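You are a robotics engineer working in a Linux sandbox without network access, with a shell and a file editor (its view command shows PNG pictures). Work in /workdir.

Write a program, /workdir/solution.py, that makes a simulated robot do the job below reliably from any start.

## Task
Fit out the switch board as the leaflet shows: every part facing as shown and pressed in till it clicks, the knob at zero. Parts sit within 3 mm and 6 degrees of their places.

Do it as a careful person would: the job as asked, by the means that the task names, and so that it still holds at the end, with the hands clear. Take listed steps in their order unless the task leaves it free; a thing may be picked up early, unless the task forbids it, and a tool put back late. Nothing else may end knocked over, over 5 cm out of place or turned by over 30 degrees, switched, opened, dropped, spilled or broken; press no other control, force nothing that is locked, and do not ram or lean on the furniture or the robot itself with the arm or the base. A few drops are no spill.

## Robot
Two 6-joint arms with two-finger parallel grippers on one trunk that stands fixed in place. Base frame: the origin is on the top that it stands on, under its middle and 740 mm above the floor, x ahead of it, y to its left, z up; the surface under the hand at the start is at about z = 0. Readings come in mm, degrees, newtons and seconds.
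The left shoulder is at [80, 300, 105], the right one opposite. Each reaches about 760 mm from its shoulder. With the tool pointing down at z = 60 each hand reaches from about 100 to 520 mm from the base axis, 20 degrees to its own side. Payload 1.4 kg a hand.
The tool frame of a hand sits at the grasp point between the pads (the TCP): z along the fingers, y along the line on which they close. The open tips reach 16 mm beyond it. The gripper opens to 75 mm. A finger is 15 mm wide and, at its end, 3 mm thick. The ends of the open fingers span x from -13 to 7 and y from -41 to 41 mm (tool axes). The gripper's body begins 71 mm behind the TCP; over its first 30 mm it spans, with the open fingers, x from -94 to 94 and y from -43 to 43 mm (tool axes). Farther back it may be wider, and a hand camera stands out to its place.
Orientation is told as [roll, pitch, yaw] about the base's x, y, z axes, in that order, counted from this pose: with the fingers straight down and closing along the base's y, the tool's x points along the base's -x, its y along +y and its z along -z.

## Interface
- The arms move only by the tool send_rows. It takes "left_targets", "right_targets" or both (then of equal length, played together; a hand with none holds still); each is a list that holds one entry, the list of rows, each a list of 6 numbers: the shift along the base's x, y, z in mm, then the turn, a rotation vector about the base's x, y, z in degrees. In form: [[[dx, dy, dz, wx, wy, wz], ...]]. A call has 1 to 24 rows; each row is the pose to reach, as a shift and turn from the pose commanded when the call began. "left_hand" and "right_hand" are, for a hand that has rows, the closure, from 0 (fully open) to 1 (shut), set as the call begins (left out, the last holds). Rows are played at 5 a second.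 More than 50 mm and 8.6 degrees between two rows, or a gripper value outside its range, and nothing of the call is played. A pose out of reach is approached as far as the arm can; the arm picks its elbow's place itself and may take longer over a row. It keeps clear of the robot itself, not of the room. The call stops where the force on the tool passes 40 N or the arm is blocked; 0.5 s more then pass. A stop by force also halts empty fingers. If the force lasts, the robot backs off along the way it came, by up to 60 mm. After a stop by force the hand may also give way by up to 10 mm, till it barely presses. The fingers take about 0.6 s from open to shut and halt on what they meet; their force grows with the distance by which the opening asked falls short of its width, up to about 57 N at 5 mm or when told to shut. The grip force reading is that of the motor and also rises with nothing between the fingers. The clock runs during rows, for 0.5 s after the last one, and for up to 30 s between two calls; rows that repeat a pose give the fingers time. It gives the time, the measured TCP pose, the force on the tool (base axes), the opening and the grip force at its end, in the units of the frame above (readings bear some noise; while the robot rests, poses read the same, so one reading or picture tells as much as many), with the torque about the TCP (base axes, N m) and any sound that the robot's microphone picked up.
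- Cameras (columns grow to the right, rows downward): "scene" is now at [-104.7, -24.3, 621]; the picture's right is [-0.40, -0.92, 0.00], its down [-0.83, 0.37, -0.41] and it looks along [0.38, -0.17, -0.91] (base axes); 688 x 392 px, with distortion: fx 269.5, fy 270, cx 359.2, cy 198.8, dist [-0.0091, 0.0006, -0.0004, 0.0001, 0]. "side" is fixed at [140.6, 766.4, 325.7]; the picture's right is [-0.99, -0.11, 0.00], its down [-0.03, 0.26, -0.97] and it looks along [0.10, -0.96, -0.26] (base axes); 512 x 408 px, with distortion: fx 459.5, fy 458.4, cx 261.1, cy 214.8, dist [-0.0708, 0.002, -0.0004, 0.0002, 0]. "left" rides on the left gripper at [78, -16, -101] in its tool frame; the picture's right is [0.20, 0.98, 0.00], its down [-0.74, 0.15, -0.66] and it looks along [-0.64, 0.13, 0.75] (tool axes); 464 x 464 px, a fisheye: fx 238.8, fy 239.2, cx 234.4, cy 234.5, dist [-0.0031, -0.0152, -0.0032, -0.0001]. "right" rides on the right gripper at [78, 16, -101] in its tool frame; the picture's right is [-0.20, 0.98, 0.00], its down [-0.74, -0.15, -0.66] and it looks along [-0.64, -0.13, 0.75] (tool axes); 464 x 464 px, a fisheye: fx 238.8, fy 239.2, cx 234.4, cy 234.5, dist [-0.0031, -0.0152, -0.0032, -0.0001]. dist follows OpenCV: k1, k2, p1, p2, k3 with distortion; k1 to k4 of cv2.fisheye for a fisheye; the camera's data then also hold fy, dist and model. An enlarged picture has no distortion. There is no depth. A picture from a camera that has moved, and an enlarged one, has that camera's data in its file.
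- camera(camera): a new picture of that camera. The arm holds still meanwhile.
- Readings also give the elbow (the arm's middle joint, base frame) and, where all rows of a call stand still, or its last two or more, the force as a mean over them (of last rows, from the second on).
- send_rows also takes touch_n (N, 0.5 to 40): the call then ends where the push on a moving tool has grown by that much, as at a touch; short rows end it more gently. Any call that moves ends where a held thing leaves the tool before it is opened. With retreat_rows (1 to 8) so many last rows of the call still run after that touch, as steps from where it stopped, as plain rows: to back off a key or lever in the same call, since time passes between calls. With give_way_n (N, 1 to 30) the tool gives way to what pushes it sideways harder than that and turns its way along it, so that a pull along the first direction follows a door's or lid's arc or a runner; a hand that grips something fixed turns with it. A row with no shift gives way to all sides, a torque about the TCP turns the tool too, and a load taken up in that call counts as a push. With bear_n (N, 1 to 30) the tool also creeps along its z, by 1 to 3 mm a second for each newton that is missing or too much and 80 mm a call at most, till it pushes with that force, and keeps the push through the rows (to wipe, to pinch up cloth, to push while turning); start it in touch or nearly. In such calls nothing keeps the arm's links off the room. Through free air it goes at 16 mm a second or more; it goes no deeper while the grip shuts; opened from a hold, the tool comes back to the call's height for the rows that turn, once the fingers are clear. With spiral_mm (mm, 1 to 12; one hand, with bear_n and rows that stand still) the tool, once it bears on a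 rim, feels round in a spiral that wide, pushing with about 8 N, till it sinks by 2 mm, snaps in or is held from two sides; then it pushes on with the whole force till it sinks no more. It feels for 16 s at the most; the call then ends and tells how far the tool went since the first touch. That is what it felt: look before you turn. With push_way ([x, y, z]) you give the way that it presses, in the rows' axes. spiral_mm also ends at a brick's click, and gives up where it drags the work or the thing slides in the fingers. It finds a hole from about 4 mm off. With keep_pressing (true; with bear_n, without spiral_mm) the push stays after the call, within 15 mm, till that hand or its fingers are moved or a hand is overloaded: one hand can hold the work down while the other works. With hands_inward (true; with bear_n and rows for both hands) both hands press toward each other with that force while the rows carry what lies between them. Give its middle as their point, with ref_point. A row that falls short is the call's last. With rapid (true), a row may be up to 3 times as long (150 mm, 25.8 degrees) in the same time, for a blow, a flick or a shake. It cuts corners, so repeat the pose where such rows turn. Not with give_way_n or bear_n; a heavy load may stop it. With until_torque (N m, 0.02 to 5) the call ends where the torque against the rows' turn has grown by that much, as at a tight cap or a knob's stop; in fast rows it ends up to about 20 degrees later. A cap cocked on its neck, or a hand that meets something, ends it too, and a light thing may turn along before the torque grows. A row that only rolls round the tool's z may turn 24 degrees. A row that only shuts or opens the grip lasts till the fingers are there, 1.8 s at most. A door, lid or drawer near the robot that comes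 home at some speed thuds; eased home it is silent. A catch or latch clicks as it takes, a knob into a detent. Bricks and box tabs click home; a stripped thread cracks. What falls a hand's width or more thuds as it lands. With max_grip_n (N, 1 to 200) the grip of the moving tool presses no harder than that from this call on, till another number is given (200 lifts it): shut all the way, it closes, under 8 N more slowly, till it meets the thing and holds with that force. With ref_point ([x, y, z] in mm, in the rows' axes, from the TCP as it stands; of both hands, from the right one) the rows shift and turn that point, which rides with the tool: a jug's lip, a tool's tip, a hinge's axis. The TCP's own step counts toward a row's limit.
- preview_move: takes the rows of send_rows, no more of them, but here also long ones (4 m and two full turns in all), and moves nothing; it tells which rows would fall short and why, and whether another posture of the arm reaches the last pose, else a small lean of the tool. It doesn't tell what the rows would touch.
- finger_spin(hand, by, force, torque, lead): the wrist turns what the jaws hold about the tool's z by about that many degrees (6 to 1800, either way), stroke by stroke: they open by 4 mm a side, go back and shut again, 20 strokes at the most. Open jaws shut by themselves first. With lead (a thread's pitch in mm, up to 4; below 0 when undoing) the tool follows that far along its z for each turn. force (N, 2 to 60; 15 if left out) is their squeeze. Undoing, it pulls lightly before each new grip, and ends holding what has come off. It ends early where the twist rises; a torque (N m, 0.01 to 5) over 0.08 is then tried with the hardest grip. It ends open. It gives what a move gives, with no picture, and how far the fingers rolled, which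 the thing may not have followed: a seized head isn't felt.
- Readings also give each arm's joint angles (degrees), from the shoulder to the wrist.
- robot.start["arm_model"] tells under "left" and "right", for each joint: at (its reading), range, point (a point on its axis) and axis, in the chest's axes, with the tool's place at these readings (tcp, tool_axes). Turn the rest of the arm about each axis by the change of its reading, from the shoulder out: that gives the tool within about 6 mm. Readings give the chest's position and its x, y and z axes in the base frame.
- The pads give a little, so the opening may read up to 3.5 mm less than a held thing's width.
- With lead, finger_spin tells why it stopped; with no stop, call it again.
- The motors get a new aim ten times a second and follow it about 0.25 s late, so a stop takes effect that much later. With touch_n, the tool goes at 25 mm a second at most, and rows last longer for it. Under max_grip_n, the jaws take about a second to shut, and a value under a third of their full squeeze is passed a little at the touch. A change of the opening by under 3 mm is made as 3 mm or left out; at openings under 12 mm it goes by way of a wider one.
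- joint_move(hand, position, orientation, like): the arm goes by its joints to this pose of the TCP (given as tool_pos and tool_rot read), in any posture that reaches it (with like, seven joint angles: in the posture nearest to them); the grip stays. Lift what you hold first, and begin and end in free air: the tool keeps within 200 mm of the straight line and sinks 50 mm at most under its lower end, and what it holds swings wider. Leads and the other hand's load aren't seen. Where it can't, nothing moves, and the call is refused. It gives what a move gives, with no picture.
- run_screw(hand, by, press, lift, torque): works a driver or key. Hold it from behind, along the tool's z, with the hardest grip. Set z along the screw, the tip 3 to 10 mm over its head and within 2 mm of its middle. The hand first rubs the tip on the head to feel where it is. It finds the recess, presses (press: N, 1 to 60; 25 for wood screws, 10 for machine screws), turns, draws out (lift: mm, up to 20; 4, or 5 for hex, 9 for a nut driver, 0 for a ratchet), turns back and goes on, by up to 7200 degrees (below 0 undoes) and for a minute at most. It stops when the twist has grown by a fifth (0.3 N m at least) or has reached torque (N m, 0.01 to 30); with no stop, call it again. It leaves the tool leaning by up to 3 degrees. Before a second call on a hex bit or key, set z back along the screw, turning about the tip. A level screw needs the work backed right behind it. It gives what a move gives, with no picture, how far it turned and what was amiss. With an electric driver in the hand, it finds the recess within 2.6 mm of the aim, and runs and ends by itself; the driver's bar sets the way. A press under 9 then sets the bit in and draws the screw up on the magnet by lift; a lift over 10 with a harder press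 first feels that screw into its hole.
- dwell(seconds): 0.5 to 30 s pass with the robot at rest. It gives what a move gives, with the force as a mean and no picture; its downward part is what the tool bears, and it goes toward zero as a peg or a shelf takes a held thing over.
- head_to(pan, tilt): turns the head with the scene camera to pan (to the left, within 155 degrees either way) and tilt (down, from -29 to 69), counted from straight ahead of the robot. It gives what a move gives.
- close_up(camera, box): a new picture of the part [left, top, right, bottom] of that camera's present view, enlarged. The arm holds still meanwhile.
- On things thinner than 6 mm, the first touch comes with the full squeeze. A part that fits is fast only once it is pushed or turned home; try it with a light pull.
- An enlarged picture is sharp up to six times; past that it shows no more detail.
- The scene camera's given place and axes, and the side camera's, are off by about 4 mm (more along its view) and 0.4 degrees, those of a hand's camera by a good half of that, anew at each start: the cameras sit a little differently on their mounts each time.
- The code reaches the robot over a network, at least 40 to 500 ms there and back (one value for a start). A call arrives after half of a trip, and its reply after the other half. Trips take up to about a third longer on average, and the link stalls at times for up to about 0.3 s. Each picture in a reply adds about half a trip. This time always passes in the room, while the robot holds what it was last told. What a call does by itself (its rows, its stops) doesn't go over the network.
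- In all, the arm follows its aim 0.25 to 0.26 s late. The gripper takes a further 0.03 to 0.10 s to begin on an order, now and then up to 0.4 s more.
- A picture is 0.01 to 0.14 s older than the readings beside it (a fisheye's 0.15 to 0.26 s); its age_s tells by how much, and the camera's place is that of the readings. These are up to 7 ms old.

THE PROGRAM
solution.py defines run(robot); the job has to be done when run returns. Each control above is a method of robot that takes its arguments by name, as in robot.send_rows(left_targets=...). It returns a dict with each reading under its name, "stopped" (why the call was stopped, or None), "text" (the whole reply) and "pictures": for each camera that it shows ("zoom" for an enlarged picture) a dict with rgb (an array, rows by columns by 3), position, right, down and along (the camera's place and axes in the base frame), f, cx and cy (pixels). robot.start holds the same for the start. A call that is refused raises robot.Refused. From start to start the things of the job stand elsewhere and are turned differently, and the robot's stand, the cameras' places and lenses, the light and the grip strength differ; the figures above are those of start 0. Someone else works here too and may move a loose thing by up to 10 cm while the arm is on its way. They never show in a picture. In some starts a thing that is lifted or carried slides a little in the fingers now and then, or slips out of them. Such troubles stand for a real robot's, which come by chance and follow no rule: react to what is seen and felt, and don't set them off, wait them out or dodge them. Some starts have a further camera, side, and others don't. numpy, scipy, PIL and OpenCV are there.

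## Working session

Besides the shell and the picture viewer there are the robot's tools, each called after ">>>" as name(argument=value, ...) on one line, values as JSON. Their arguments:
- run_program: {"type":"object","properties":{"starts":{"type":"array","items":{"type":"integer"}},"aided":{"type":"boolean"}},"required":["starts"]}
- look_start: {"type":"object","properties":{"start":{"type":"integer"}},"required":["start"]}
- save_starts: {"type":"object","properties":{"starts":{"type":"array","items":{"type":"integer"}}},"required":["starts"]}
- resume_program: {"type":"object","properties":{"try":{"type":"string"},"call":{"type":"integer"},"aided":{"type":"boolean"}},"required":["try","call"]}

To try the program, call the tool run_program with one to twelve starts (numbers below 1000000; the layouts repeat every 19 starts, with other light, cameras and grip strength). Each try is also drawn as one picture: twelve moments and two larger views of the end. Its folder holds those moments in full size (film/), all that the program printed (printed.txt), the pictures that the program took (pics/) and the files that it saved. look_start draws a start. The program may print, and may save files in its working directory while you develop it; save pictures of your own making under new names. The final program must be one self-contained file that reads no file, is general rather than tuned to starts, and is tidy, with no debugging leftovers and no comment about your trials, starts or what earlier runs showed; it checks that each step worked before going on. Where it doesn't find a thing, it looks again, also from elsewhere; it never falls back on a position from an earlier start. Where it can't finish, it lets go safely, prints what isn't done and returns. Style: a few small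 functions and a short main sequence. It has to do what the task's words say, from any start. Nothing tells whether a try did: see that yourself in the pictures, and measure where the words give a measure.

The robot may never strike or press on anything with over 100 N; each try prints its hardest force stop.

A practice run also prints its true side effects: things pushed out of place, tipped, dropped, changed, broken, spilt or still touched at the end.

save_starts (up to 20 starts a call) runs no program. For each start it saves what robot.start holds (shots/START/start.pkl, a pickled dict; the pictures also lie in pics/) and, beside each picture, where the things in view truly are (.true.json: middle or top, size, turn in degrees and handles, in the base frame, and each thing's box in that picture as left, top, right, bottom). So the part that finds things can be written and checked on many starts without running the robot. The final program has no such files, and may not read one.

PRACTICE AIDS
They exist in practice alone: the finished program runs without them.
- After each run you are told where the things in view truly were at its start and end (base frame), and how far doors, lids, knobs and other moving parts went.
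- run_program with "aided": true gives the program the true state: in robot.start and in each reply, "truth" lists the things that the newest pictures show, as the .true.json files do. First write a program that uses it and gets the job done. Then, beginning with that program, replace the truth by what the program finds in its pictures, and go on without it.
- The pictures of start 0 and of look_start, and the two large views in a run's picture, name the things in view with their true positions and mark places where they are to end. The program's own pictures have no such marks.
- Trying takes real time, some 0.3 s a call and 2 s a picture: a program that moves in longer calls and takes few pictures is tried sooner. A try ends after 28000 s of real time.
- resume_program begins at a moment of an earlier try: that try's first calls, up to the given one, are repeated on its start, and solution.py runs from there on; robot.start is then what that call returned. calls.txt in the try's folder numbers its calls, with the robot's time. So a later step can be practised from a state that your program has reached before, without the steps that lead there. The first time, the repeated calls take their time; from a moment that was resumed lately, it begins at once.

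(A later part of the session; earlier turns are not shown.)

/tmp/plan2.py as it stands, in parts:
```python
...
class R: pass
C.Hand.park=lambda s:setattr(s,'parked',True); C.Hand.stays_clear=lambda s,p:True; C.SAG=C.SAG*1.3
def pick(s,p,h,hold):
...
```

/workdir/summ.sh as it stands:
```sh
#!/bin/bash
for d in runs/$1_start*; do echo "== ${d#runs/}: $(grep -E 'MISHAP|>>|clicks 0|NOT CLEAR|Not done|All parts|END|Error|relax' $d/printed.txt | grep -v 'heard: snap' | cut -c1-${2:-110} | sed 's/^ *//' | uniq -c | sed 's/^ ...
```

```bash
cd /workdir && cat /tmp/fake.py | head -60; sed -i 's/; C.SAG=C.SAG\*1.3//' /tmp/plan2.py; timeout 500 python3 /tmp/plan2.py "range(19)" 2>&1 | cut -c1-240
```

```text
import sys; sys.path.insert(0,'/workdir')
from dev import *
import solution as C,pickle,glob,time
class R:
    class Refused(Exception): pass
    def head_to(s,**k): pass
    def camera(s,camera): return dict(pictures=dict(scene=load(sorted(glob.glob(s.d+'/pics/*_scene.png'))[1][:-4])))
    def close_up(s,camera,box):
        w=C.View(s.camera(0)['pictures']['scene']); zs=[load(f[:-4]) for f in sorted(glob.glob(s.d+'/pics/*_zoom.png'))[:3]]
        mid=lambda z:w.project(z['position']+500*(z['along']+z['right']*(344-z['cx'])/z['f']+z['down']*(195-z['cy'])/z['f']))
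        return dict(pictures=dict(zoom=min(zs,key=lambda z:C.norm(mid(z)-np.array(box).reshape(2,2).mean(0)))))
for st in eval(sys.argv[1]):
    r=R(); r.d=f'/workdir/runs/015_start{st}'; r.start=pickle.load(open(f'/workdir/shots/{st}/start.pkl','rb'))
    j=C.Job(r); j.out=[]; t0=time.time(); j.survey(); print(time.time()-t0)


    th=truth_things(C,st); E=np.array([C.step_to(o.T,t.T) for t in j.things if t.kind!='tray' for o in [min([o for o in th if o.kind==t.kind],key=lambda o:C.norm(o.T[:3,3]-t.T[:3,3]))]]); print('  err',st,np.abs(E).max(0),[t.T[:2,3].round() for t in j.things if t.kind=='tray'])
0 7  sw:l14 sw:l20 sw:l14>(145,-35,-93)>r14 sw:l14>(145,-35,-93)>r14 sw:l14>(145,-35,-93)>r14 so:l20 re:r14 ge:l14 pi:l14 fu:l14 co:r2@17 ca:r14 kn:r14 la:r14
1 2  sw:l14 sw:l14 sw:l14 sw:l14 sw:l14 so:l14 re:l20 ge:l14 pi:l14 fu:l14 co:r14@19 ca:l14 kn:r14 la:l14
2 21  sw:l14 sw:l14 sw:l20 sw:l20 sw:l14>(120,-105,-49)>r14 so:r14 re:r8 ge:r14 pi:r14 fu:r14 co:r14@-41 ca:r14 kn:r32>(120,-105,-49)>r14 la:r14
3 2  sw:l14 sw:l14 sw:l14 sw:l14 sw:l14 so:l14 re:l14 ge:l14 pi:l8 fu:l14 co:r14@19 ca:l14 kn:r14 la:l14
4 2  sw:l14 sw:l14 sw:l14 sw:l14 sw:l14 so:l14 re:l14 ge:l14 pi:l8 fu:l14 co:r14@19 ca:l14 kn:r14 la:l14
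5 7  sw:l14 sw:l20 sw:l14>(145,-35,-91)>r14 sw:l14>(145,-35,-91)>r14 sw:l14>(145,-35,-91)>r14 so:l20 re:r14 ge:l14 pi:l14 fu:l14 co:r14@19 ca:r14 kn:r14 la:r14
6 11  sw:l14>(170,0,-89)>r14 sw:l14>(170,0,-89)>r14 sw:l14>(170,0,-89)>r14 sw:l14>(170,0,-89)>r14 sw:l14>(170,0,-89)>r14 so:l14>(170,0,-89)>r14 re:r20 ge:l20 pi:l14 fu:l14 co:r2@17 ca:l14 kn:r14 la:r14
7 2  sw:l14 sw:l14 sw:l14 sw:l14 sw:l14 so:l14 re:l20 ge:l14 pi:l14 fu:l14 co:r14@19 ca:l14 kn:r14 la:l14
8 2  sw:l14 sw:l14 sw:l14 sw:l14 sw:l14 so:l14 re:l20 ge:l14 pi:l8 fu:l14 co:r14@19 ca:l14 kn:r14 la:l14
9 2  sw:l14 sw:l14 sw:l14 sw:l14 sw:l14 so:l14 re:l14 ge:l14 pi:l8 fu:l14 co:r14@19 ca:l14 kn:r14 la:l14
10 7  sw:r14 sw:r14 sw:l14>(120,-105,-92)>r14 sw:l14>(120,-105,-92)>r14 sw:l14>(120,-105,-92)>r14 so:l14>(120,-105,-92)>r14 re:r14 ge:r14 pi:r20 fu:r14 co:r8@10 ca:r14 kn:r14 la:r14
11 2  sw:l14 sw:l14 sw:l14 sw:l14 sw:l14 so:l14 re:l14 ge:l14 pi:l14 fu:l14 co:r14@19 ca:l14 kn:r14 la:l14
12 6  sw:l14 sw:l20 sw:l20 sw:l14>(170,0,-103)>r14 sw:l14 so:l14 re:l14>(170,0,-103)>r14 ge:l14 pi:l14 fu:l14 co:r14@19 ca:l14 kn:r14 la:l14
13 9  sw:l20 sw:l20 sw:l14>(170,0,-90)>r14 sw:l14>(170,0,-90)>r14 sw:l14>(170,0,-90)>r14 so:l14>(170,0,-90)>r14 re:r20 ge:l14 pi:l14 fu:l14 co:r-4@16 ca:l14 kn:r14 la:r14
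14 4  sw:l14 sw:l14 sw:l14 sw:l20 sw:l14 so:l14 re:l14>(170,0,-94)>r14 ge:l14 pi:l14 fu:l14 co:r14@19 ca:l14 kn:r14 la:l14
15 2  sw:l14 sw:l14 sw:l14 sw:l14 sw:l14 so:l14 re:l14 ge:l14 pi:l8 fu:l14 co:r14@19 ca:l14 kn:r14 la:l14
16 5  sw:l14 sw:l14 sw:l20 sw:l20 sw:l20 so:l14 re:l14>(170,0,-91)>r14 ge:l14 pi:l14 fu:l14 co:r14@19 ca:l14 kn:r14 la:r14
17 10  sw:l20 sw:l14>(170,0,-90)>r14 sw:l14>(170,0,-90)>r14 sw:l14>(170,0,-90)>r14 sw:l14>(170,0,-90)>r14 so:l14>(170,0,-90)>r14 re:r20 ge:l20 pi:l14 fu:l14 co:r14@19 ca:l14 kn:r14 la:r14
18 8  sw:l14 sw:l14 sw:l20 sw:l14>(170,0,-84)>r14 sw:l14>(170,0,-84)>r14 so:l20 re:l14>(170,0,-84)>r14 ge:l14 pi:l14 fu:l14 co:r2@17 ca:l14 kn:r14 la:r14
```

>>> run_program(starts=[222,211,226,214,225,216,217,218,224,213,219,215])

```text
start 222: the program ran to its end; ended at 1073 s after 825 calls; force stops 0; side effects: none; picture: runs/019_start222/film.png
truly, at the start (base frame, mm): surface box middle [340.0, -120.0, 19.0], turned -90.0 degrees; switch module middle [440.0, 233.0, 23.0], turned -90.0 degrees; switch module middle [440.0, 189.0, 23.0], turned -90.0 degrees; switch module middle [440.0, 145.0, 23.0], turned -90.0 degrees; switch module middle [440.0, 101.0, 23.0], turned -90.0 degrees; switch module middle [440.0, 57.0, 23.0], turned -90.0 degrees; fan regulator module middle [360.0, 101.0, 26.0], turned -90.0 degrees; socket module middle [360.0, 225.0, 21.0], turned -90.0 degrees; fuse module middle [280.0, 191.0, 21.0], turned -90.0 degrees; pilot lamp module middle [280.0, 235.0, 22.0], turned -90.0 degrees; geyser switch module middle [360.0, 163.0, 23.0], turned -90.0 degrees; cover plate middle [347.0, -391.0, 28.0], turned -80.0 degrees; regulator knob middle [464.0, -371.0, 13.0],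 turned -80.0 degrees; fuse carrier middle [280.0, 145.0, 21.0], turned -90.0 degrees; night lamp middle [280.0, 75.0, 32.0], turned -90.0 degrees; cover plate tray middle [367.0, -388.0, 12.0], turned -80.0 degrees
truly, at the end (base frame, mm): surface box middle [339.0, -120.0, 19.0], turned -90.0 degrees; switch module middle [305.0, -176.0, 33.0], turned -90.0 degrees; switch module middle [373.0, -131.0, 33.0], turned -90.0 degrees; switch module middle [373.0, -109.0, 33.0], turned -90.0 degrees; switch module middle [373.0, -86.0, 33.0], turned -90.0 degrees; switch module middle [373.0, -64.0, 33.0], turned -90.0 degrees; fan regulator module middle [373.0, -165.0, 36.0], turned -90.0 degrees; socket module middle [305.0, -142.0, 31.0], turned -90.0 degrees; fuse module middle [305.0, -64.0, 31.0], turned -89.0 degrees; pilot lamp module middle [305.0, -86.0, 32.0], turned -90.0 degrees; geyser switch module middle [305.0, -109.0, 33.0], turned -90.0 degrees; cover plate middle [339.0, -120.0, 42.0], turned -90.0 degrees; regulator knob middle [373.0, -165.0, 56.0], turned -89.0 degrees; fuse carrier middle [305.0, -64.0, 48.0], turned -91.0 degrees; night lamp middle [305.0, -142.0, 58.0], turned -90.0 degrees; cover plate tray middle [367.0, -388.0, 12.0], turned -80.0 degrees
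                                                                                                                                                                                                                                                                                                                                                                                                                                                                                                                                                                                                                                                                                                                                                                                                                                                                                                                                                                                                                                                                                                                                                                                                                                                                                                                                                                                                                                                                                                                                                                                                                                                                                                                                                                                                                                                                                                                                                                                                                                                                                                                                                                                                                                                                                                                                                                                                                                                                                                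                                                                                                  .

start 211: the program ran to its end; ended at 1678 s after 949 calls; force stops 0; side effects: none; picture: runs/019_start211/film.png
truly, at the start (base frame, mm): surface box middle [385.0, -76.0, 19.0], turned -49.0 degrees; switch module middle [182.0, 228.0, 23.0], turned -45.0 degrees; switch module middle [213.0, 197.0, 23.0], turned -45.0 degrees; switch module middle [244.0, 166.0, 23.0], turned -45.0 degrees; switch module middle [275.0, 135.0, 23.0], turned -45.0 degrees; switch module middle [306.0, 104.0, 23.0], turned -45.0 degrees; fan regulator module middle [218.0, 78.0, 26.0], turned -45.0 degrees; socket module middle [131.0, 166.0, 21.0], turned -45.0 degrees; fuse module middle [98.0, 86.0, 21.0], turned -45.0 degrees; pilot lamp module middle [67.0, 117.0, 22.0], turned -45.0 degrees; geyser switch module middle [175.0, 122.0, 23.0], turned -45.0 degrees; cover plate middle [568.0, -304.0, 28.0], turned -39.0 degrees; regulator knob middle [643.0, -213.0, 13.0], turned -39.0 degrees; fuse carrier middle [131.0, 53.0, 21.0], turned -45.0 degrees; night lamp middle [180.0, 4.0, 32.0], turned -45.0 degrees; cover plate tray middle [580.0, -289.0, 12.0], turned -39.0 degrees
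truly, at the end (base frame, mm): surface box middle [384.0, -73.0, 19.0], turned -49.0 degrees; switch module middle [395.0, -138.0, 33.0], turned -49.0 degrees; switch module middle [417.0, -60.0, 33.0], turned -49.0 degrees; switch module middle [403.0, -43.0, 33.0], turned -49.0 degrees; switch module middle [388.0, -26.0, 33.0], turned -49.0 degrees; switch module middle [373.0, -9.0, 33.0], turned -49.0 degrees; fan regulator module middle [439.0, -85.0, 36.0], turned -49.0 degrees; socket module middle [373.0, -113.0, 31.0], turned -49.0 degrees; fuse module middle [322.0, -53.0, 31.0], turned -49.0 degrees; pilot lamp module middle [336.0, -70.0, 32.0], turned -49.0 degrees; geyser switch module middle [351.0, -87.0, 33.0], turned -49.0 degrees; cover plate middle [384.0, -73.0, 42.0], turned -50.0 degrees; regulator knob middle [439.0, -85.0, 56.0], turned -48.0 degrees; fuse carrier middle [322.0, -53.0, 48.0], turned -51.0 degrees; night lamp middle [373.0, -113.0, 58.0], turned -50.0 degrees; module tray middle [188.0, 109.0, 11.0], turned -45.0 degrees
                                                                                                                                                                                                                                                                                                                                                                                                                                                                                                                                                                                                                                                                                                                                                                                                                                                                                                                                                                                                                                                                                                                                                                                                                                                                                                                                                                    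                                                                                                                                                                                                                                                                                                                                                                                                                                                                                                                                                                                                                                                                                                                                                                                                                                                                                                                                                                                                                                                                                                                                                                                                                              .

start 226: the program ran to its end; ended at 1360 s after 923 calls; force stops 0; side effects: none; picture: runs/019_start226/film.png
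truly, at the start (base frame, mm): surface box middle [360.0, -122.0, 19.0], turned -90.0 degrees; switch module middle [440.0, 233.0, 23.0], turned -90.0 degrees; switch module middle [440.0, 189.0, 23.0], turned -90.0 degrees; switch module middle [440.0, 145.0, 23.0], turned -90.0 degrees; switch module middle [440.0, 101.0, 23.0], turned -90.0 degrees; switch module middle [440.0, 57.0, 23.0], turned -90.0 degrees; fan regulator module middle [360.0, 101.0, 26.0], turned -90.0 degrees; socket module middle [360.0, 225.0, 21.0], turned -90.0 degrees; fuse module middle [280.0, 191.0, 21.0], turned -90.0 degrees; pilot lamp module middle [280.0, 235.0, 22.0], turned -90.0 degrees; geyser switch module middle [360.0, 163.0, 23.0], turned -90.0 degrees; cover plate middle [338.0, -424.0, 28.0], turned -97.0 degrees; regulator knob middle [455.0, -437.0, 13.0], turned -97.0 degrees; fuse carrier middle [280.0, 145.0, 21.0], turned -90.0 degrees; night lamp middle [280.0, 75.0, 32.0], turned -90.0 degrees; cover plate tray middle [358.0, -426.0, 12.0], turned -97.0 degrees
truly, at the end (base frame, mm): surface box middle [360.0, -122.0, 19.0], turned -90.0 degrees; switch module middle [326.0, -178.0, 33.0], turned -90.0 degrees; switch module middle [394.0, -133.0, 33.0], turned -90.0 degrees; switch module middle [394.0, -110.0, 33.0], turned -90.0 degrees; switch module middle [394.0, -88.0, 33.0], turned -90.0 degrees; switch module middle [394.0, -65.0, 33.0], turned -90.0 degrees; fan regulator module middle [394.0, -167.0, 36.0], turned -91.0 degrees; socket module middle [326.0, -144.0, 31.0], turned -90.0 degrees; fuse module middle [326.0, -66.0, 31.0], turned -89.0 degrees; pilot lamp module middle [326.0, -88.0, 32.0], turned -90.0 degrees; geyser switch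 module middle [326.0, -111.0, 33.0], turned -90.0 degrees; cover plate middle [360.0, -122.0, 42.0], turned -90.0 degrees; regulator knob middle [394.0, -167.0, 56.0], turned -89.0 degrees; fuse carrier middle [326.0, -66.0, 48.0], turned -90.0 degrees; night lamp middle [326.0, -144.0, 58.0], turned -90.0 degrees; cover plate tray middle [358.0, -426.0, 12.0], turned -97.0 degrees
                                                                                                                                                                                                                                                                                                                                                                                                                                                                                                                                                                                                                                                                                                                                                                                                                                                                                                                                                                                                                                                                                                                                                                                                                                                                                                                                                                                                                                                                                                                                                                                                                                                                                                                                                                                                                                                                                                                                                                                                                                                                                              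                                                                                                                                                                                                                                                                                                                                                                                                                                                                                                    .

start 214: the program ran to its end; ended at 1248 s after 780 calls; force stops 0; side effects: none; picture: runs/019_start214/film.png
truly, at the start (base frame, mm): surface box middle [311.0, -135.0, 19.0], turned -91.0 degrees; switch module middle [390.0, 233.0, 23.0], turned -90.0 degrees; switch module middle [390.0, 189.0, 23.0], turned -90.0 degrees; switch module middle [390.0, 145.0, 23.0], turned -90.0 degrees; switch module middle [390.0, 101.0, 23.0], turned -90.0 degrees; switch module middle [390.0, 57.0, 23.0], turned -90.0 degrees; fan regulator module middle [310.0, 101.0, 26.0], turned -90.0 degrees; socket module middle [310.0, 225.0, 21.0], turned -90.0 degrees; fuse module middle [230.0, 191.0, 21.0], turned -90.0 degrees; pilot lamp module middle [230.0, 235.0, 22.0], turned -90.0 degrees; geyser switch module middle [310.0, 163.0, 23.0], turned -90.0 degrees; cover plate middle [278.0, -397.0, 28.0], turned -100.0 degrees; regulator knob middle [395.0, -418.0, 13.0], turned -100.0 degrees; fuse carrier middle [230.0, 145.0, 21.0], turned -90.0 degrees; night lamp middle [230.0, 75.0, 32.0], turned -90.0 degrees; cover plate tray middle [298.0, -401.0, 12.0], turned -100.0 degrees
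truly, at the end (base frame, mm): surface box middle [312.0, -135.0, 19.0], turned -91.0 degrees; switch module middle [277.0, -191.0, 33.0], turned -91.0 degrees; switch module middle [345.0, -147.0, 33.0], turned -91.0 degrees; switch module middle [346.0, -124.0, 33.0], turned -91.0 degrees; switch module middle [346.0, -102.0, 33.0], turned -91.0 degrees; switch module middle [347.0, -79.0, 33.0], turned -91.0 degrees; fan regulator module middle [345.0, -181.0, 36.0], turned -92.0 degrees; socket module middle [277.0, -157.0, 31.0], turned -91.0 degrees; fuse module middle [279.0, -78.0, 31.0], turned -91.0 degrees; pilot lamp module middle [278.0, -101.0, 32.0], turned -91.0 degrees; geyser switch module middle [278.0, -123.0, 33.0], turned -91.0 degrees; cover plate middle [312.0, -135.0, 42.0], turned -91.0 degrees; regulator knob middle [345.0, -181.0, 56.0], turned -91.0 degrees; fuse carrier middle [279.0, -78.0, 48.0], turned -89.0 degrees; night lamp middle [277.0, -157.0, 58.0], turned -91.0 degrees; cover plate tray middle [298.0, -401.0, 12.0], turned -100.0 degrees
                                                                                                                                                                                                                                                                                                                                                                                                                                                                                                                                                                                                                                                                                                                                                                                                                                                                                                                                                                                                                                                                                                                                                                                                                                                                                                                                                   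                                                                                                                                                                                                                                                                                                                                                                                                                                                                                                                                                                                                                                                                                                                                                                                                                                                                                                                                                                                                                                                                                                                                                                                                                                               .

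start 225: the program ran to its end; ended at 942 s after 636 calls; force stops 0; side effects: none; picture: runs/019_start225/film.png
truly, at the start (base frame, mm): surface box middle [342.0, -72.0, 19.0], turned -91.0 degrees; switch module middle [440.0, 283.0, 23.0], turned -90.0 degrees; switch module middle [440.0, 239.0, 23.0], turned -90.0 degrees; switch module middle [440.0, 195.0, 23.0], turned -90.0 degrees; switch module middle [440.0, 151.0, 23.0], turned -90.0 degrees; switch module middle [440.0, 107.0, 23.0], turned -90.0 degrees; fan regulator module middle [360.0, 151.0, 26.0], turned -90.0 degrees; socket module middle [360.0, 275.0, 21.0], turned -90.0 degrees; fuse module middle [280.0, 241.0, 21.0], turned -90.0 degrees; pilot lamp module middle [280.0, 285.0, 22.0], turned -90.0 degrees; geyser switch module middle [360.0, 213.0, 23.0], turned -90.0 degrees; cover plate middle [351.0, -340.0, 28.0], turned -85.0 degrees; regulator knob middle [469.0, -329.0, 13.0], turned -85.0 degrees; fuse carrier middle [280.0, 195.0, 21.0], turned -90.0 degrees; night lamp middle [280.0, 125.0, 32.0], turned -90.0 degrees; cover plate tray middle [371.0, -338.0, 12.0], turned -85.0 degrees
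truly, at the end (base frame, mm): surface box middle [343.0, -72.0, 19.0], turned -91.0 degrees; switch module middle [308.0, -128.0, 33.0], turned -91.0 degrees; switch module middle [376.0, -84.0, 33.0], turned -91.0 degrees; switch module middle [377.0, -62.0, 33.0], turned -91.0 degrees; switch module middle [377.0, -39.0, 33.0], turned -91.0 degrees; switch module middle [377.0, -17.0, 33.0], turned -91.0 degrees; fan regulator module middle [376.0, -118.0, 36.0], turned -91.0 degrees; socket module middle [308.0, -94.0, 31.0], turned -91.0 degrees; fuse module middle [309.0, -16.0, 31.0], turned -90.0 degrees; pilot lamp module middle [309.0, -38.0, 32.0], turned -91.0 degrees; geyser switch module middle [309.0, -61.0, 33.0], turned -91.0 degrees; cover plate middle [343.0, -72.0, 42.0], turned -91.0 degrees; regulator knob middle [376.0, -118.0, 56.0], turned -91.0 degrees; fuse carrier middle [309.0, -16.0, 48.0], turned -93.0 degrees; night lamp middle [308.0, -94.0, 58.0], turned -91.0 degrees; cover plate tray middle [371.0, -338.0, 12.0], turned -85.0 degrees
                                                                                                                                                                                                                                                                                                                                                                                                                                                                                                                                                                                                                                                                                                                                                                                                                                                                                                                                                                                                                                                                                                                                                                                                                                                                                                                                                             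                                                                                                                                                                                                                                                                                                                                                                                                                                                                                                                                                                                                                                                                                                                                                                                                                                                                                                                                                                                                                                                                                                                                                                                                                                     .

start 216: the program ran to its end; ended at 1220 s after 674 calls; force stops 0; side effects: none; picture: runs/019_start216/film.png
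truly, at the start (base frame, mm): surface box middle [340.0, -20.0, 19.0], turned -90.0 degrees; switch module middle [440.0, 333.0, 23.0], turned -90.0 degrees; switch module middle [440.0, 289.0, 23.0], turned -90.0 degrees; switch module middle [440.0, 245.0, 23.0], turned -90.0 degrees; switch module middle [440.0, 201.0, 23.0], turned -90.0 degrees; switch module middle [440.0, 157.0, 23.0], turned -90.0 degrees; fan regulator module middle [360.0, 201.0, 26.0], turned -90.0 degrees; socket module middle [360.0, 325.0, 21.0], turned -90.0 degrees; fuse module middle [280.0, 291.0, 21.0], turned -90.0 degrees; pilot lamp module middle [280.0, 335.0, 22.0], turned -90.0 degrees; geyser switch module middle [360.0, 263.0, 23.0], turned -90.0 degrees; cover plate middle [347.0, -334.0, 28.0], turned -91.0 degrees; regulator knob middle [465.0, -335.0, 13.0], turned -91.0 degrees; fuse carrier middle [280.0, 245.0, 21.0], turned -90.0 degrees; night lamp middle [280.0, 175.0, 32.0], turned -90.0 degrees; module tray middle [360.0, 245.0, 11.0], turned -90.0 degrees
truly, at the end (base frame, mm): surface box middle [338.0, -20.0, 19.0], turned -90.0 degrees; switch module middle [304.0, -76.0, 33.0], turned -90.0 degrees; switch module middle [372.0, -31.0, 33.0], turned -90.0 degrees; switch module middle [372.0, -9.0, 33.0], turned -90.0 degrees; switch module middle [372.0, 14.0, 33.0], turned -90.0 degrees; switch module middle [372.0, 36.0, 33.0], turned -90.0 degrees; fan regulator module middle [372.0, -65.0, 36.0], turned -90.0 degrees; socket module middle [304.0, -43.0, 31.0], turned -90.0 degrees; fuse module middle [304.0, 36.0, 31.0], turned -90.0 degrees; pilot lamp module middle [304.0, 14.0, 32.0], turned -90.0 degrees; geyser switch module middle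 [304.0, -9.0, 33.0], turned -90.0 degrees; cover plate middle [338.0, -20.0, 42.0], turned -90.0 degrees; regulator knob middle [372.0, -65.0, 56.0], turned -90.0 degrees; fuse carrier middle [304.0, 36.0, 49.0], turned -90.0 degrees; night lamp middle [304.0, -43.0, 58.0], turned -90.0 degrees; cover plate tray middle [367.0, -334.0, 12.0], turned -91.0 degrees
                                                                                                                                                                                                                                                                                                                                                                                                                                                                                                                                                                                                                                                                                                                                                                                                                                                                                                                                                                                                                                                                                                                                                                                                                                                                                                                                                                                                                                                                                                                                                                                                                                                                                                                                                                                                                                                                                                                                                                                                                                                                                                                  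                                                                                                                                                                                                                                                                                                                                                                                                                                                                                .

start 217: the program ran to its end; ended at 935 s after 655 calls; force stops 0; side effects: none; picture: runs/019_start217/film.png
truly, at the start (base frame, mm): surface box middle [396.0, 26.0, 19.0], turned -93.0 degrees; switch module middle [440.0, 383.0, 23.0], turned -90.0 degrees; switch module middle [440.0, 339.0, 23.0], turned -90.0 degrees; switch module middle [440.0, 295.0, 23.0], turned -90.0 degrees; switch module middle [440.0, 251.0, 23.0], turned -90.0 degrees; switch module middle [440.0, 207.0, 23.0], turned -90.0 degrees; fan regulator module middle [360.0, 251.0, 26.0], turned -90.0 degrees; socket module middle [360.0, 375.0, 21.0], turned -90.0 degrees; fuse module middle [280.0, 341.0, 21.0], turned -90.0 degrees; pilot lamp module middle [280.0, 385.0, 22.0], turned -90.0 degrees; geyser switch module middle [360.0, 313.0, 23.0], turned -90.0 degrees; cover plate middle [335.0, -249.0, 28.0], turned -106.0 degrees; regulator knob middle [449.0, -281.0, 13.0], turned -106.0 degrees; fuse carrier middle [280.0, 295.0, 21.0], turned -90.0 degrees; night lamp middle [280.0, 225.0, 32.0], turned -90.0 degrees; module tray middle [360.0, 295.0, 11.0], turned -90.0 degrees
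truly, at the end (base frame, mm): surface box middle [396.0, 26.0, 19.0], turned -93.0 degrees; switch module middle [359.0, -29.0, 33.0], turned -93.0 degrees; switch module middle [429.0, 12.0, 33.0], turned -93.0 degrees; switch module middle [431.0, 35.0, 33.0], turned -93.0 degrees; switch module middle [432.0, 57.0, 33.0], turned -93.0 degrees; switch module middle [433.0, 80.0, 33.0], turned -93.0 degrees; fan regulator module middle [427.0, -21.0, 36.0], turned -94.0 degrees; socket module middle [361.0, 5.0, 31.0], turned -94.0 degrees; fuse module middle [365.0, 84.0, 31.0], turned -93.0 degrees; pilot lamp module middle [364.0, 61.0, 32.0], turned -93.0 degrees; geyser switch module middle [363.0, 39.0, 33.0], turned -94.0 degrees; cover plate middle [396.0, 26.0, 42.0], turned -93.0 degrees; regulator knob middle [427.0, -21.0, 56.0], turned -93.0 degrees; fuse carrier middle [365.0, 84.0, 48.0], turned -92.0 degrees; night lamp middle [361.0, 5.0, 58.0], turned -93.0 degrees; module tray middle [360.0, 295.0, 11.0], turned -90.0 degrees
                                                                                                                                                                                                                                                                                                                                                                                                                                                                                                                                                                                                                                                                                                                                                                                                                                                                                                                                                                                                                                                                                                                                                                                                                                                                                                                                                                                    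                                                                                                                                                                                                                                                                                                                                                                                                                                                                                                                                                                                                                                                                                                                                                                                                                                                                                                                                                                                                                                                                                                                                                                                                              .

start 218: the program ran to its end; ended at 1232 s after 687 calls; force stops 0; side effects: none; picture: runs/019_start218/film.png
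truly, at the start (base frame, mm): surface box middle [340.0, 30.0, 19.0], turned -90.0 degrees; switch module middle [440.0, 383.0, 23.0], turned -90.0 degrees; switch module middle [440.0, 339.0, 23.0], turned -90.0 degrees; switch module middle [440.0, 295.0, 23.0], turned -90.0 degrees; switch module middle [440.0, 251.0, 23.0], turned -90.0 degrees; switch module middle [440.0, 207.0, 23.0], turned -90.0 degrees; fan regulator module middle [360.0, 251.0, 26.0], turned -90.0 degrees; socket module middle [360.0, 375.0, 21.0], turned -90.0 degrees; fuse module middle [280.0, 341.0, 21.0], turned -90.0 degrees; pilot lamp module middle [280.0, 385.0, 22.0], turned -90.0 degrees; geyser switch module middle [360.0, 313.0, 23.0], turned -90.0 degrees; cover plate middle [337.0, -252.0, 28.0], turned -99.0 degrees; regulator knob middle [454.0, -272.0, 13.0], turned -99.0 degrees; fuse carrier middle [280.0, 295.0, 21.0], turned -90.0 degrees; night lamp middle [280.0, 225.0, 32.0], turned -90.0 degrees; module tray middle [360.0, 295.0, 11.0], turned -90.0 degrees
truly, at the end (base frame, mm): surface box middle [339.0, 30.0, 19.0], turned -90.0 degrees; switch module middle [305.0, -27.0, 33.0], turned -90.0 degrees; switch module middle [373.0, 18.0, 33.0], turned -90.0 degrees; switch module middle [373.0, 41.0, 33.0], turned -90.0 degrees; switch module middle [373.0, 63.0, 33.0], turned -90.0 degrees; switch module middle [373.0, 86.0, 33.0], turned -90.0 degrees; fan regulator module middle [373.0, -16.0, 36.0], turned -90.0 degrees; socket module middle [305.0, 7.0, 31.0], turned -89.0 degrees; fuse module middle [305.0, 86.0, 31.0], turned -90.0 degrees; pilot lamp module middle [305.0, 63.0, 32.0], turned -90.0 degrees; geyser switch module middle [305.0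, 41.0, 33.0], turned -90.0 degrees; cover plate middle [339.0, 30.0, 42.0], turned -90.0 degrees; regulator knob middle [373.0, -16.0, 56.0], turned -90.0 degrees; fuse carrier middle [305.0, 86.0, 48.0], turned -90.0 degrees; night lamp middle [305.0, 7.0, 58.0], turned -90.0 degrees; module tray middle [360.0, 294.0, 11.0], turned -90.0 degrees
                                                                                                                                                                                                                                                                                                                                                                                                                                                                                                                                                                                                                                                                                                                                                                                                                                                                                                                                                                                                                                                                                                                                                                                                                                                                                                                                                                                                                                                                                                                                                                                                                                                                                                                                                                                                                                                                                                                                                                                                                                                                                                                                  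                                                                                                                                                                                                                                                                                                                                                                                                                                                                .

start 224: the program ran to its end; ended at 926 s after 629 calls; force stops 0; side effects: none; picture: runs/019_start224/film.png
truly, at the start (base frame, mm): surface box middle [349.0, 24.0, 19.0], turned -93.0 degrees; switch module middle [440.0, 383.0, 23.0], turned -90.0 degrees; switch module middle [440.0, 339.0, 23.0], turned -90.0 degrees; switch module middle [440.0, 295.0, 23.0], turned -90.0 degrees; switch module middle [440.0, 251.0, 23.0], turned -90.0 degrees; switch module middle [440.0, 207.0, 23.0], turned -90.0 degrees; fan regulator module middle [360.0, 251.0, 26.0], turned -90.0 degrees; socket module middle [360.0, 375.0, 21.0], turned -90.0 degrees; fuse module middle [280.0, 341.0, 21.0], turned -90.0 degrees; pilot lamp module middle [280.0, 385.0, 22.0], turned -90.0 degrees; geyser switch module middle [360.0, 313.0, 23.0], turned -90.0 degrees; cover plate middle [325.0, -275.0, 28.0], turned -122.0 degrees; regulator knob middle [425.0, -337.0, 13.0], turned -122.0 degrees; fuse carrier middle [280.0, 295.0, 21.0], turned -90.0 degrees; night lamp middle [280.0, 225.0, 32.0], turned -90.0 degrees; module tray middle [360.0, 295.0, 11.0], turned -90.0 degrees
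truly, at the end (base frame, mm): surface box middle [348.0, 24.0, 19.0], turned -93.0 degrees; switch module middle [311.0, -30.0, 33.0], turned -93.0 degrees; switch module middle [381.0, 12.0, 33.0], turned -93.0 degrees; switch module middle [382.0, 34.0, 33.0], turned -93.0 degrees; switch module middle [383.0, 56.0, 33.0], turned -93.0 degrees; switch module middle [385.0, 79.0, 33.0], turned -93.0 degrees; fan regulator module middle [380.0, -22.0, 36.0], turned -92.0 degrees; socket module middle [313.0, 4.0, 31.0], turned -92.0 degrees; fuse module middle [317.0, 82.0, 31.0], turned -93.0 degrees; pilot lamp module middle [316.0, 60.0, 32.0], turned -93.0 degrees; geyser switch module middle [314.0, 37.0, 33.0], turned -93.0 degrees; cover plate middle [348.0, 24.0, 42.0], turned -93.0 degrees; regulator knob middle [380.0, -22.0, 56.0], turned -92.0 degrees; fuse carrier middle [317.0, 82.0, 48.0], turned -93.0 degrees; night lamp middle [313.0, 4.0, 58.0], turned -93.0 degrees; cover plate tray middle [342.0, -285.0, 12.0], turned -122.0 degrees
                                                                                                                                                                                                                                                                                                                                                                                                                                                                                                                                                                                                                                                                                                                                                                                                                                                                                                                                                                                                                                                                                                                                                                                                                                                                                                                                                                             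                                                                                                                                                                                                                                                                                                                                                                                                                                                                                                                                                                                                                                                                                                                                                                                                                                                                                                                                                                                                                                                                                                                                                                                                                     .

start 213: the program ran to its end; ended at 887 s after 607 calls; force stops 0; side effects: none; picture: runs/019_start213/film.png
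truly, at the start (base frame, mm): surface box middle [290.0, 30.0, 19.0], turned -90.0 degrees; switch module middle [390.0, 383.0, 23.0], turned -90.0 degrees; switch module middle [390.0, 339.0, 23.0], turned -90.0 degrees; switch module middle [390.0, 295.0, 23.0], turned -90.0 degrees; switch module middle [390.0, 251.0, 23.0], turned -90.0 degrees; switch module middle [390.0, 207.0, 23.0], turned -90.0 degrees; fan regulator module middle [310.0, 251.0, 26.0], turned -90.0 degrees; socket module middle [310.0, 375.0, 21.0], turned -90.0 degrees; fuse module middle [230.0, 341.0, 21.0], turned -90.0 degrees; pilot lamp module middle [230.0, 385.0, 22.0], turned -90.0 degrees; geyser switch module middle [310.0, 313.0, 23.0], turned -90.0 degrees; cover plate middle [302.0, -239.0, 28.0], turned -97.0 degrees; regulator knob middle [419.0, -254.0, 13.0], turned -97.0 degrees; fuse carrier middle [230.0, 295.0, 21.0], turned -90.0 degrees; night lamp middle [230.0, 225.0, 32.0], turned -90.0 degrees; module tray middle [310.0, 295.0, 11.0], turned -90.0 degrees
truly, at the end (base frame, mm): surface box middle [288.0, 29.0, 19.0], turned -90.0 degrees; switch module middle [254.0, -27.0, 33.0], turned -90.0 degrees; switch module middle [322.0, 18.0, 33.0], turned -90.0 degrees; switch module middle [322.0, 40.0, 33.0], turned -90.0 degrees; switch module middle [322.0, 63.0, 33.0], turned -90.0 degrees; switch module middle [323.0, 85.0, 33.0], turned -90.0 degrees; fan regulator module middle [322.0, -16.0, 36.0], turned -91.0 degrees; socket module middle [254.0, 7.0, 31.0], turned -90.0 degrees; fuse module middle [255.0, 86.0, 31.0], turned -90.0 degrees; pilot lamp module middle [254.0, 63.0, 32.0], turned -90.0 degrees; geyser switch module middle [254.0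, 41.0, 33.0], turned -90.0 degrees; cover plate middle [288.0, 29.0, 42.0], turned -91.0 degrees; regulator knob middle [322.0, -16.0, 56.0], turned -90.0 degrees; fuse carrier middle [255.0, 86.0, 49.0], turned -91.0 degrees; night lamp middle [254.0, 7.0, 58.0], turned -90.0 degrees; module tray middle [310.0, 295.0, 11.0], turned -90.0 degrees
                                                                                                                                                                                                                                                                                                                                                                                                                                                                                                                                                                                                                                                                                                                                                                                                                                                                                                                                                                                                                                                                                                                                                                                                                                                                                                                                                                                                                                                                                                                                                                                                                                                                                                                                                                                                                                                                                                                                                                                                                                                                                                                                  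                                                                                                                                                                                                                                                                                                                                                                                                                                                                .

start 219: the program ran to its end; ended at 1077 s after 767 calls; force stops 0; side effects: none; picture: runs/019_start219/film.png
truly, at the start (base frame, mm): surface box middle [319.0, -191.0, 19.0], turned -92.0 degrees; switch module middle [390.0, 183.0, 23.0], turned -90.0 degrees; switch module middle [390.0, 139.0, 23.0], turned -90.0 degrees; switch module middle [390.0, 95.0, 23.0], turned -90.0 degrees; switch module middle [390.0, 51.0, 23.0], turned -90.0 degrees; switch module middle [390.0, 7.0, 23.0], turned -90.0 degrees; fan regulator module middle [310.0, 51.0, 26.0], turned -90.0 degrees; socket module middle [310.0, 175.0, 21.0], turned -90.0 degrees; fuse module middle [230.0, 141.0, 21.0], turned -90.0 degrees; pilot lamp module middle [230.0, 185.0, 22.0], turned -90.0 degrees; geyser switch module middle [310.0, 113.0, 23.0], turned -90.0 degrees; cover plate middle [288.0, -486.0, 28.0], turned -84.0 degrees; regulator knob middle [406.0, -472.0, 13.0], turned -84.0 degrees; fuse carrier middle [230.0, 95.0, 21.0], turned -90.0 degrees; night lamp middle [230.0, 25.0, 32.0], turned -90.0 degrees; switch board leaflet middle [581.0, -178.0, 133.0], turned -88.0 degrees
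truly, at the end (base frame, mm): surface box middle [320.0, -190.0, 19.0], turned -92.0 degrees; switch module middle [283.0, -245.0, 33.0], turned -92.0 degrees; switch module middle [353.0, -203.0, 33.0], turned -92.0 degrees; switch module middle [354.0, -180.0, 33.0], turned -92.0 degrees; switch module middle [355.0, -158.0, 33.0], turned -92.0 degrees; switch module middle [356.0, -135.0, 33.0], turned -92.0 degrees; fan regulator module middle [352.0, -237.0, 36.0], turned -92.0 degrees; socket module middle [285.0, -211.0, 31.0], turned -92.0 degrees; fuse module middle [288.0, -133.0, 31.0], turned -92.0 degrees; pilot lamp module middle [287.0, -155.0, 32.0], turned -92.0 degrees; geyser switch module middle [286.0, -178.0, 33.0], turned -92.0 degrees; cover plate middle [320.0, -190.0, 42.0], turned -93.0 degrees; regulator knob middle [352.0, -237.0, 56.0], turned -92.0 degrees; fuse carrier middle [288.0, -133.0, 48.0], turned -91.0 degrees; night lamp middle [285.0, -211.0, 58.0], turned -93.0 degrees; cover plate tray middle [308.0, -483.0, 12.0], turned -84.0 degrees
                                                                                                                                                                                                                                                                                                                                                                                                                                                                                                                                                                                                                                                                                                                                                                                                                                                                                                                                                                                                                                                                                                                                                                                                                                                                                                                                                 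                                                                                                                                                                                                                                                                                                                                                                                                                                                                                                                                                                                                                                                                                                                                                                                                                                                                                                                                                                                                                                                                                                                                                                                                                                                 .

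start 215: the program ran to its end; ended at 1141 s after 839 calls; force stops 0; side effects: none; picture: runs/019_start215/film.png
truly, at the start (base frame, mm): surface box middle [374.0, -118.0, 19.0], turned -89.0 degrees; switch module middle [445.0, 235.0, 23.0], turned -90.0 degrees; switch module middle [445.0, 191.0, 23.0], turned -90.0 degrees; switch module middle [445.0, 147.0, 23.0], turned -90.0 degrees; switch module middle [445.0, 103.0, 23.0], turned -90.0 degrees; switch module middle [445.0, 59.0, 23.0], turned -90.0 degrees; fan regulator module middle [365.0, 103.0, 26.0], turned -90.0 degrees; socket module middle [365.0, 227.0, 21.0], turned -90.0 degrees; fuse module middle [285.0, 193.0, 21.0], turned -90.0 degrees; pilot lamp module middle [285.0, 237.0, 22.0], turned -90.0 degrees; geyser switch module middle [365.0, 165.0, 23.0], turned -90.0 degrees; cover plate middle [325.0, -388.0, 28.0], turned -85.0 degrees; regulator knob middle [443.0, -378.0, 13.0], turned -85.0 degrees; fuse carrier middle [285.0, 147.0, 21.0], turned -90.0 degrees; night lamp middle [285.0, 77.0, 32.0], turned -90.0 degrees; cover plate tray middle [345.0, -386.0, 12.0], turned -85.0 degrees
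truly, at the end (base frame, mm): surface box middle [375.0, -118.0, 19.0], turned -88.0 degrees; switch module middle [342.0, -175.0, 33.0], turned -89.0 degrees; switch module middle [409.0, -128.0, 33.0], turned -88.0 degrees; switch module middle [408.0, -105.0, 33.0], turned -88.0 degrees; switch module middle [408.0, -83.0, 33.0], turned -89.0 degrees; switch module middle [407.0, -60.0, 33.0], turned -88.0 degrees; fan regulator module middle [410.0, -162.0, 36.0], turned -88.0 degrees; socket module middle [341.0, -141.0, 31.0], turned -88.0 degrees; fuse module middle [339.0, -62.0, 31.0], turned -88.0 degrees; pilot lamp module middle [340.0, -85.0, 32.0], turned -88.0 degrees; geyser switch module middle [340.0, -107.0, 33.0], turned -88.0 degrees; cover plate middle [375.0, -118.0, 42.0], turned -89.0 degrees; regulator knob middle [410.0, -162.0, 56.0], turned -88.0 degrees; fuse carrier middle [339.0, -62.0, 48.0], turned -89.0 degrees; night lamp middle [341.0, -141.0, 58.0], turned -89.0 degrees; cover plate tray middle [345.0, -386.0, 12.0], turned -85.0 degrees
                                                                                                                                                                                                                                                                                                                                                                                                                                                                                                                                                                                                                                                                                                                                                                                                                                                                                                                                                                                                                                                                                                                                                                                                                                                                                                                                                      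                                                                                                                                                                                                                                                                                                                                                                                                                                                                                                                                                                                                                                                                                                                                                                                                                                                                                                                                                                                                                                                                                                                                                                                                                                            .
```

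```bash
cd /workdir && cp -r src /tmp/src_v4 && ./summ.sh 019 130 16
```

```text
== 019_start211: NOT CLEAR left|NOT CLEAR right|3 NOT CLEAR left|3 NOT CLEAR right|6 NOT CLEAR left|MISHAP 1100.5 the fingers missed the cover|MISHAP 1157.1 the fingers missed the cover|9 NOT CLEAR right|MISHAP 1312.5 the knob is out of reach|MISHAP 1425.1 the fingers don't get round the knob|NOT CLEAR right|MISHAP 1428.4 the knob is out of reach|6 NOT CLEAR right|All parts have clicked home.|END 1677.5|
== 019_start213: MISHAP 440.2 the geyser isn't where it was|NOT CLEAR left|All parts have clicked home.|END 886.7|
== 019_start214: All parts have clicked home.|END 1247.5|
== 019_start215: All parts have clicked home.|END 1140.7|
== 019_start216: relax [ 1.8 -5.1 31. ]|All parts have clicked home.|END 1219.9|
== 019_start217: MISHAP 64.1 the switch isn't where it was|All parts have clicked home.|END 934.7|
== 019_start218: MISHAP 73.9 the switch isn't where it was|MISHAP 135.8 the switch is out of reach|relax [ 2.1 -4.7 32. ]|All parts have clicked home.|END 1231.3|
== 019_start219: 15 NOT CLEAR right|MISHAP 725.3 the pilot isn't where it was|All parts have clicked home.|END 1076.9|
== 019_start222: All parts have clicked home.|END 1072.6|
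== 019_start224: All parts have clicked home.|END 925.5|
== 019_start225: MISHAP 751.8 the cover lies on top of its place|MISHAP 764.1 the fingers missed the cover|All parts have clicked home.|END 941.8|
== 019_start226: All parts have clicked home.|END 1360.0|
```

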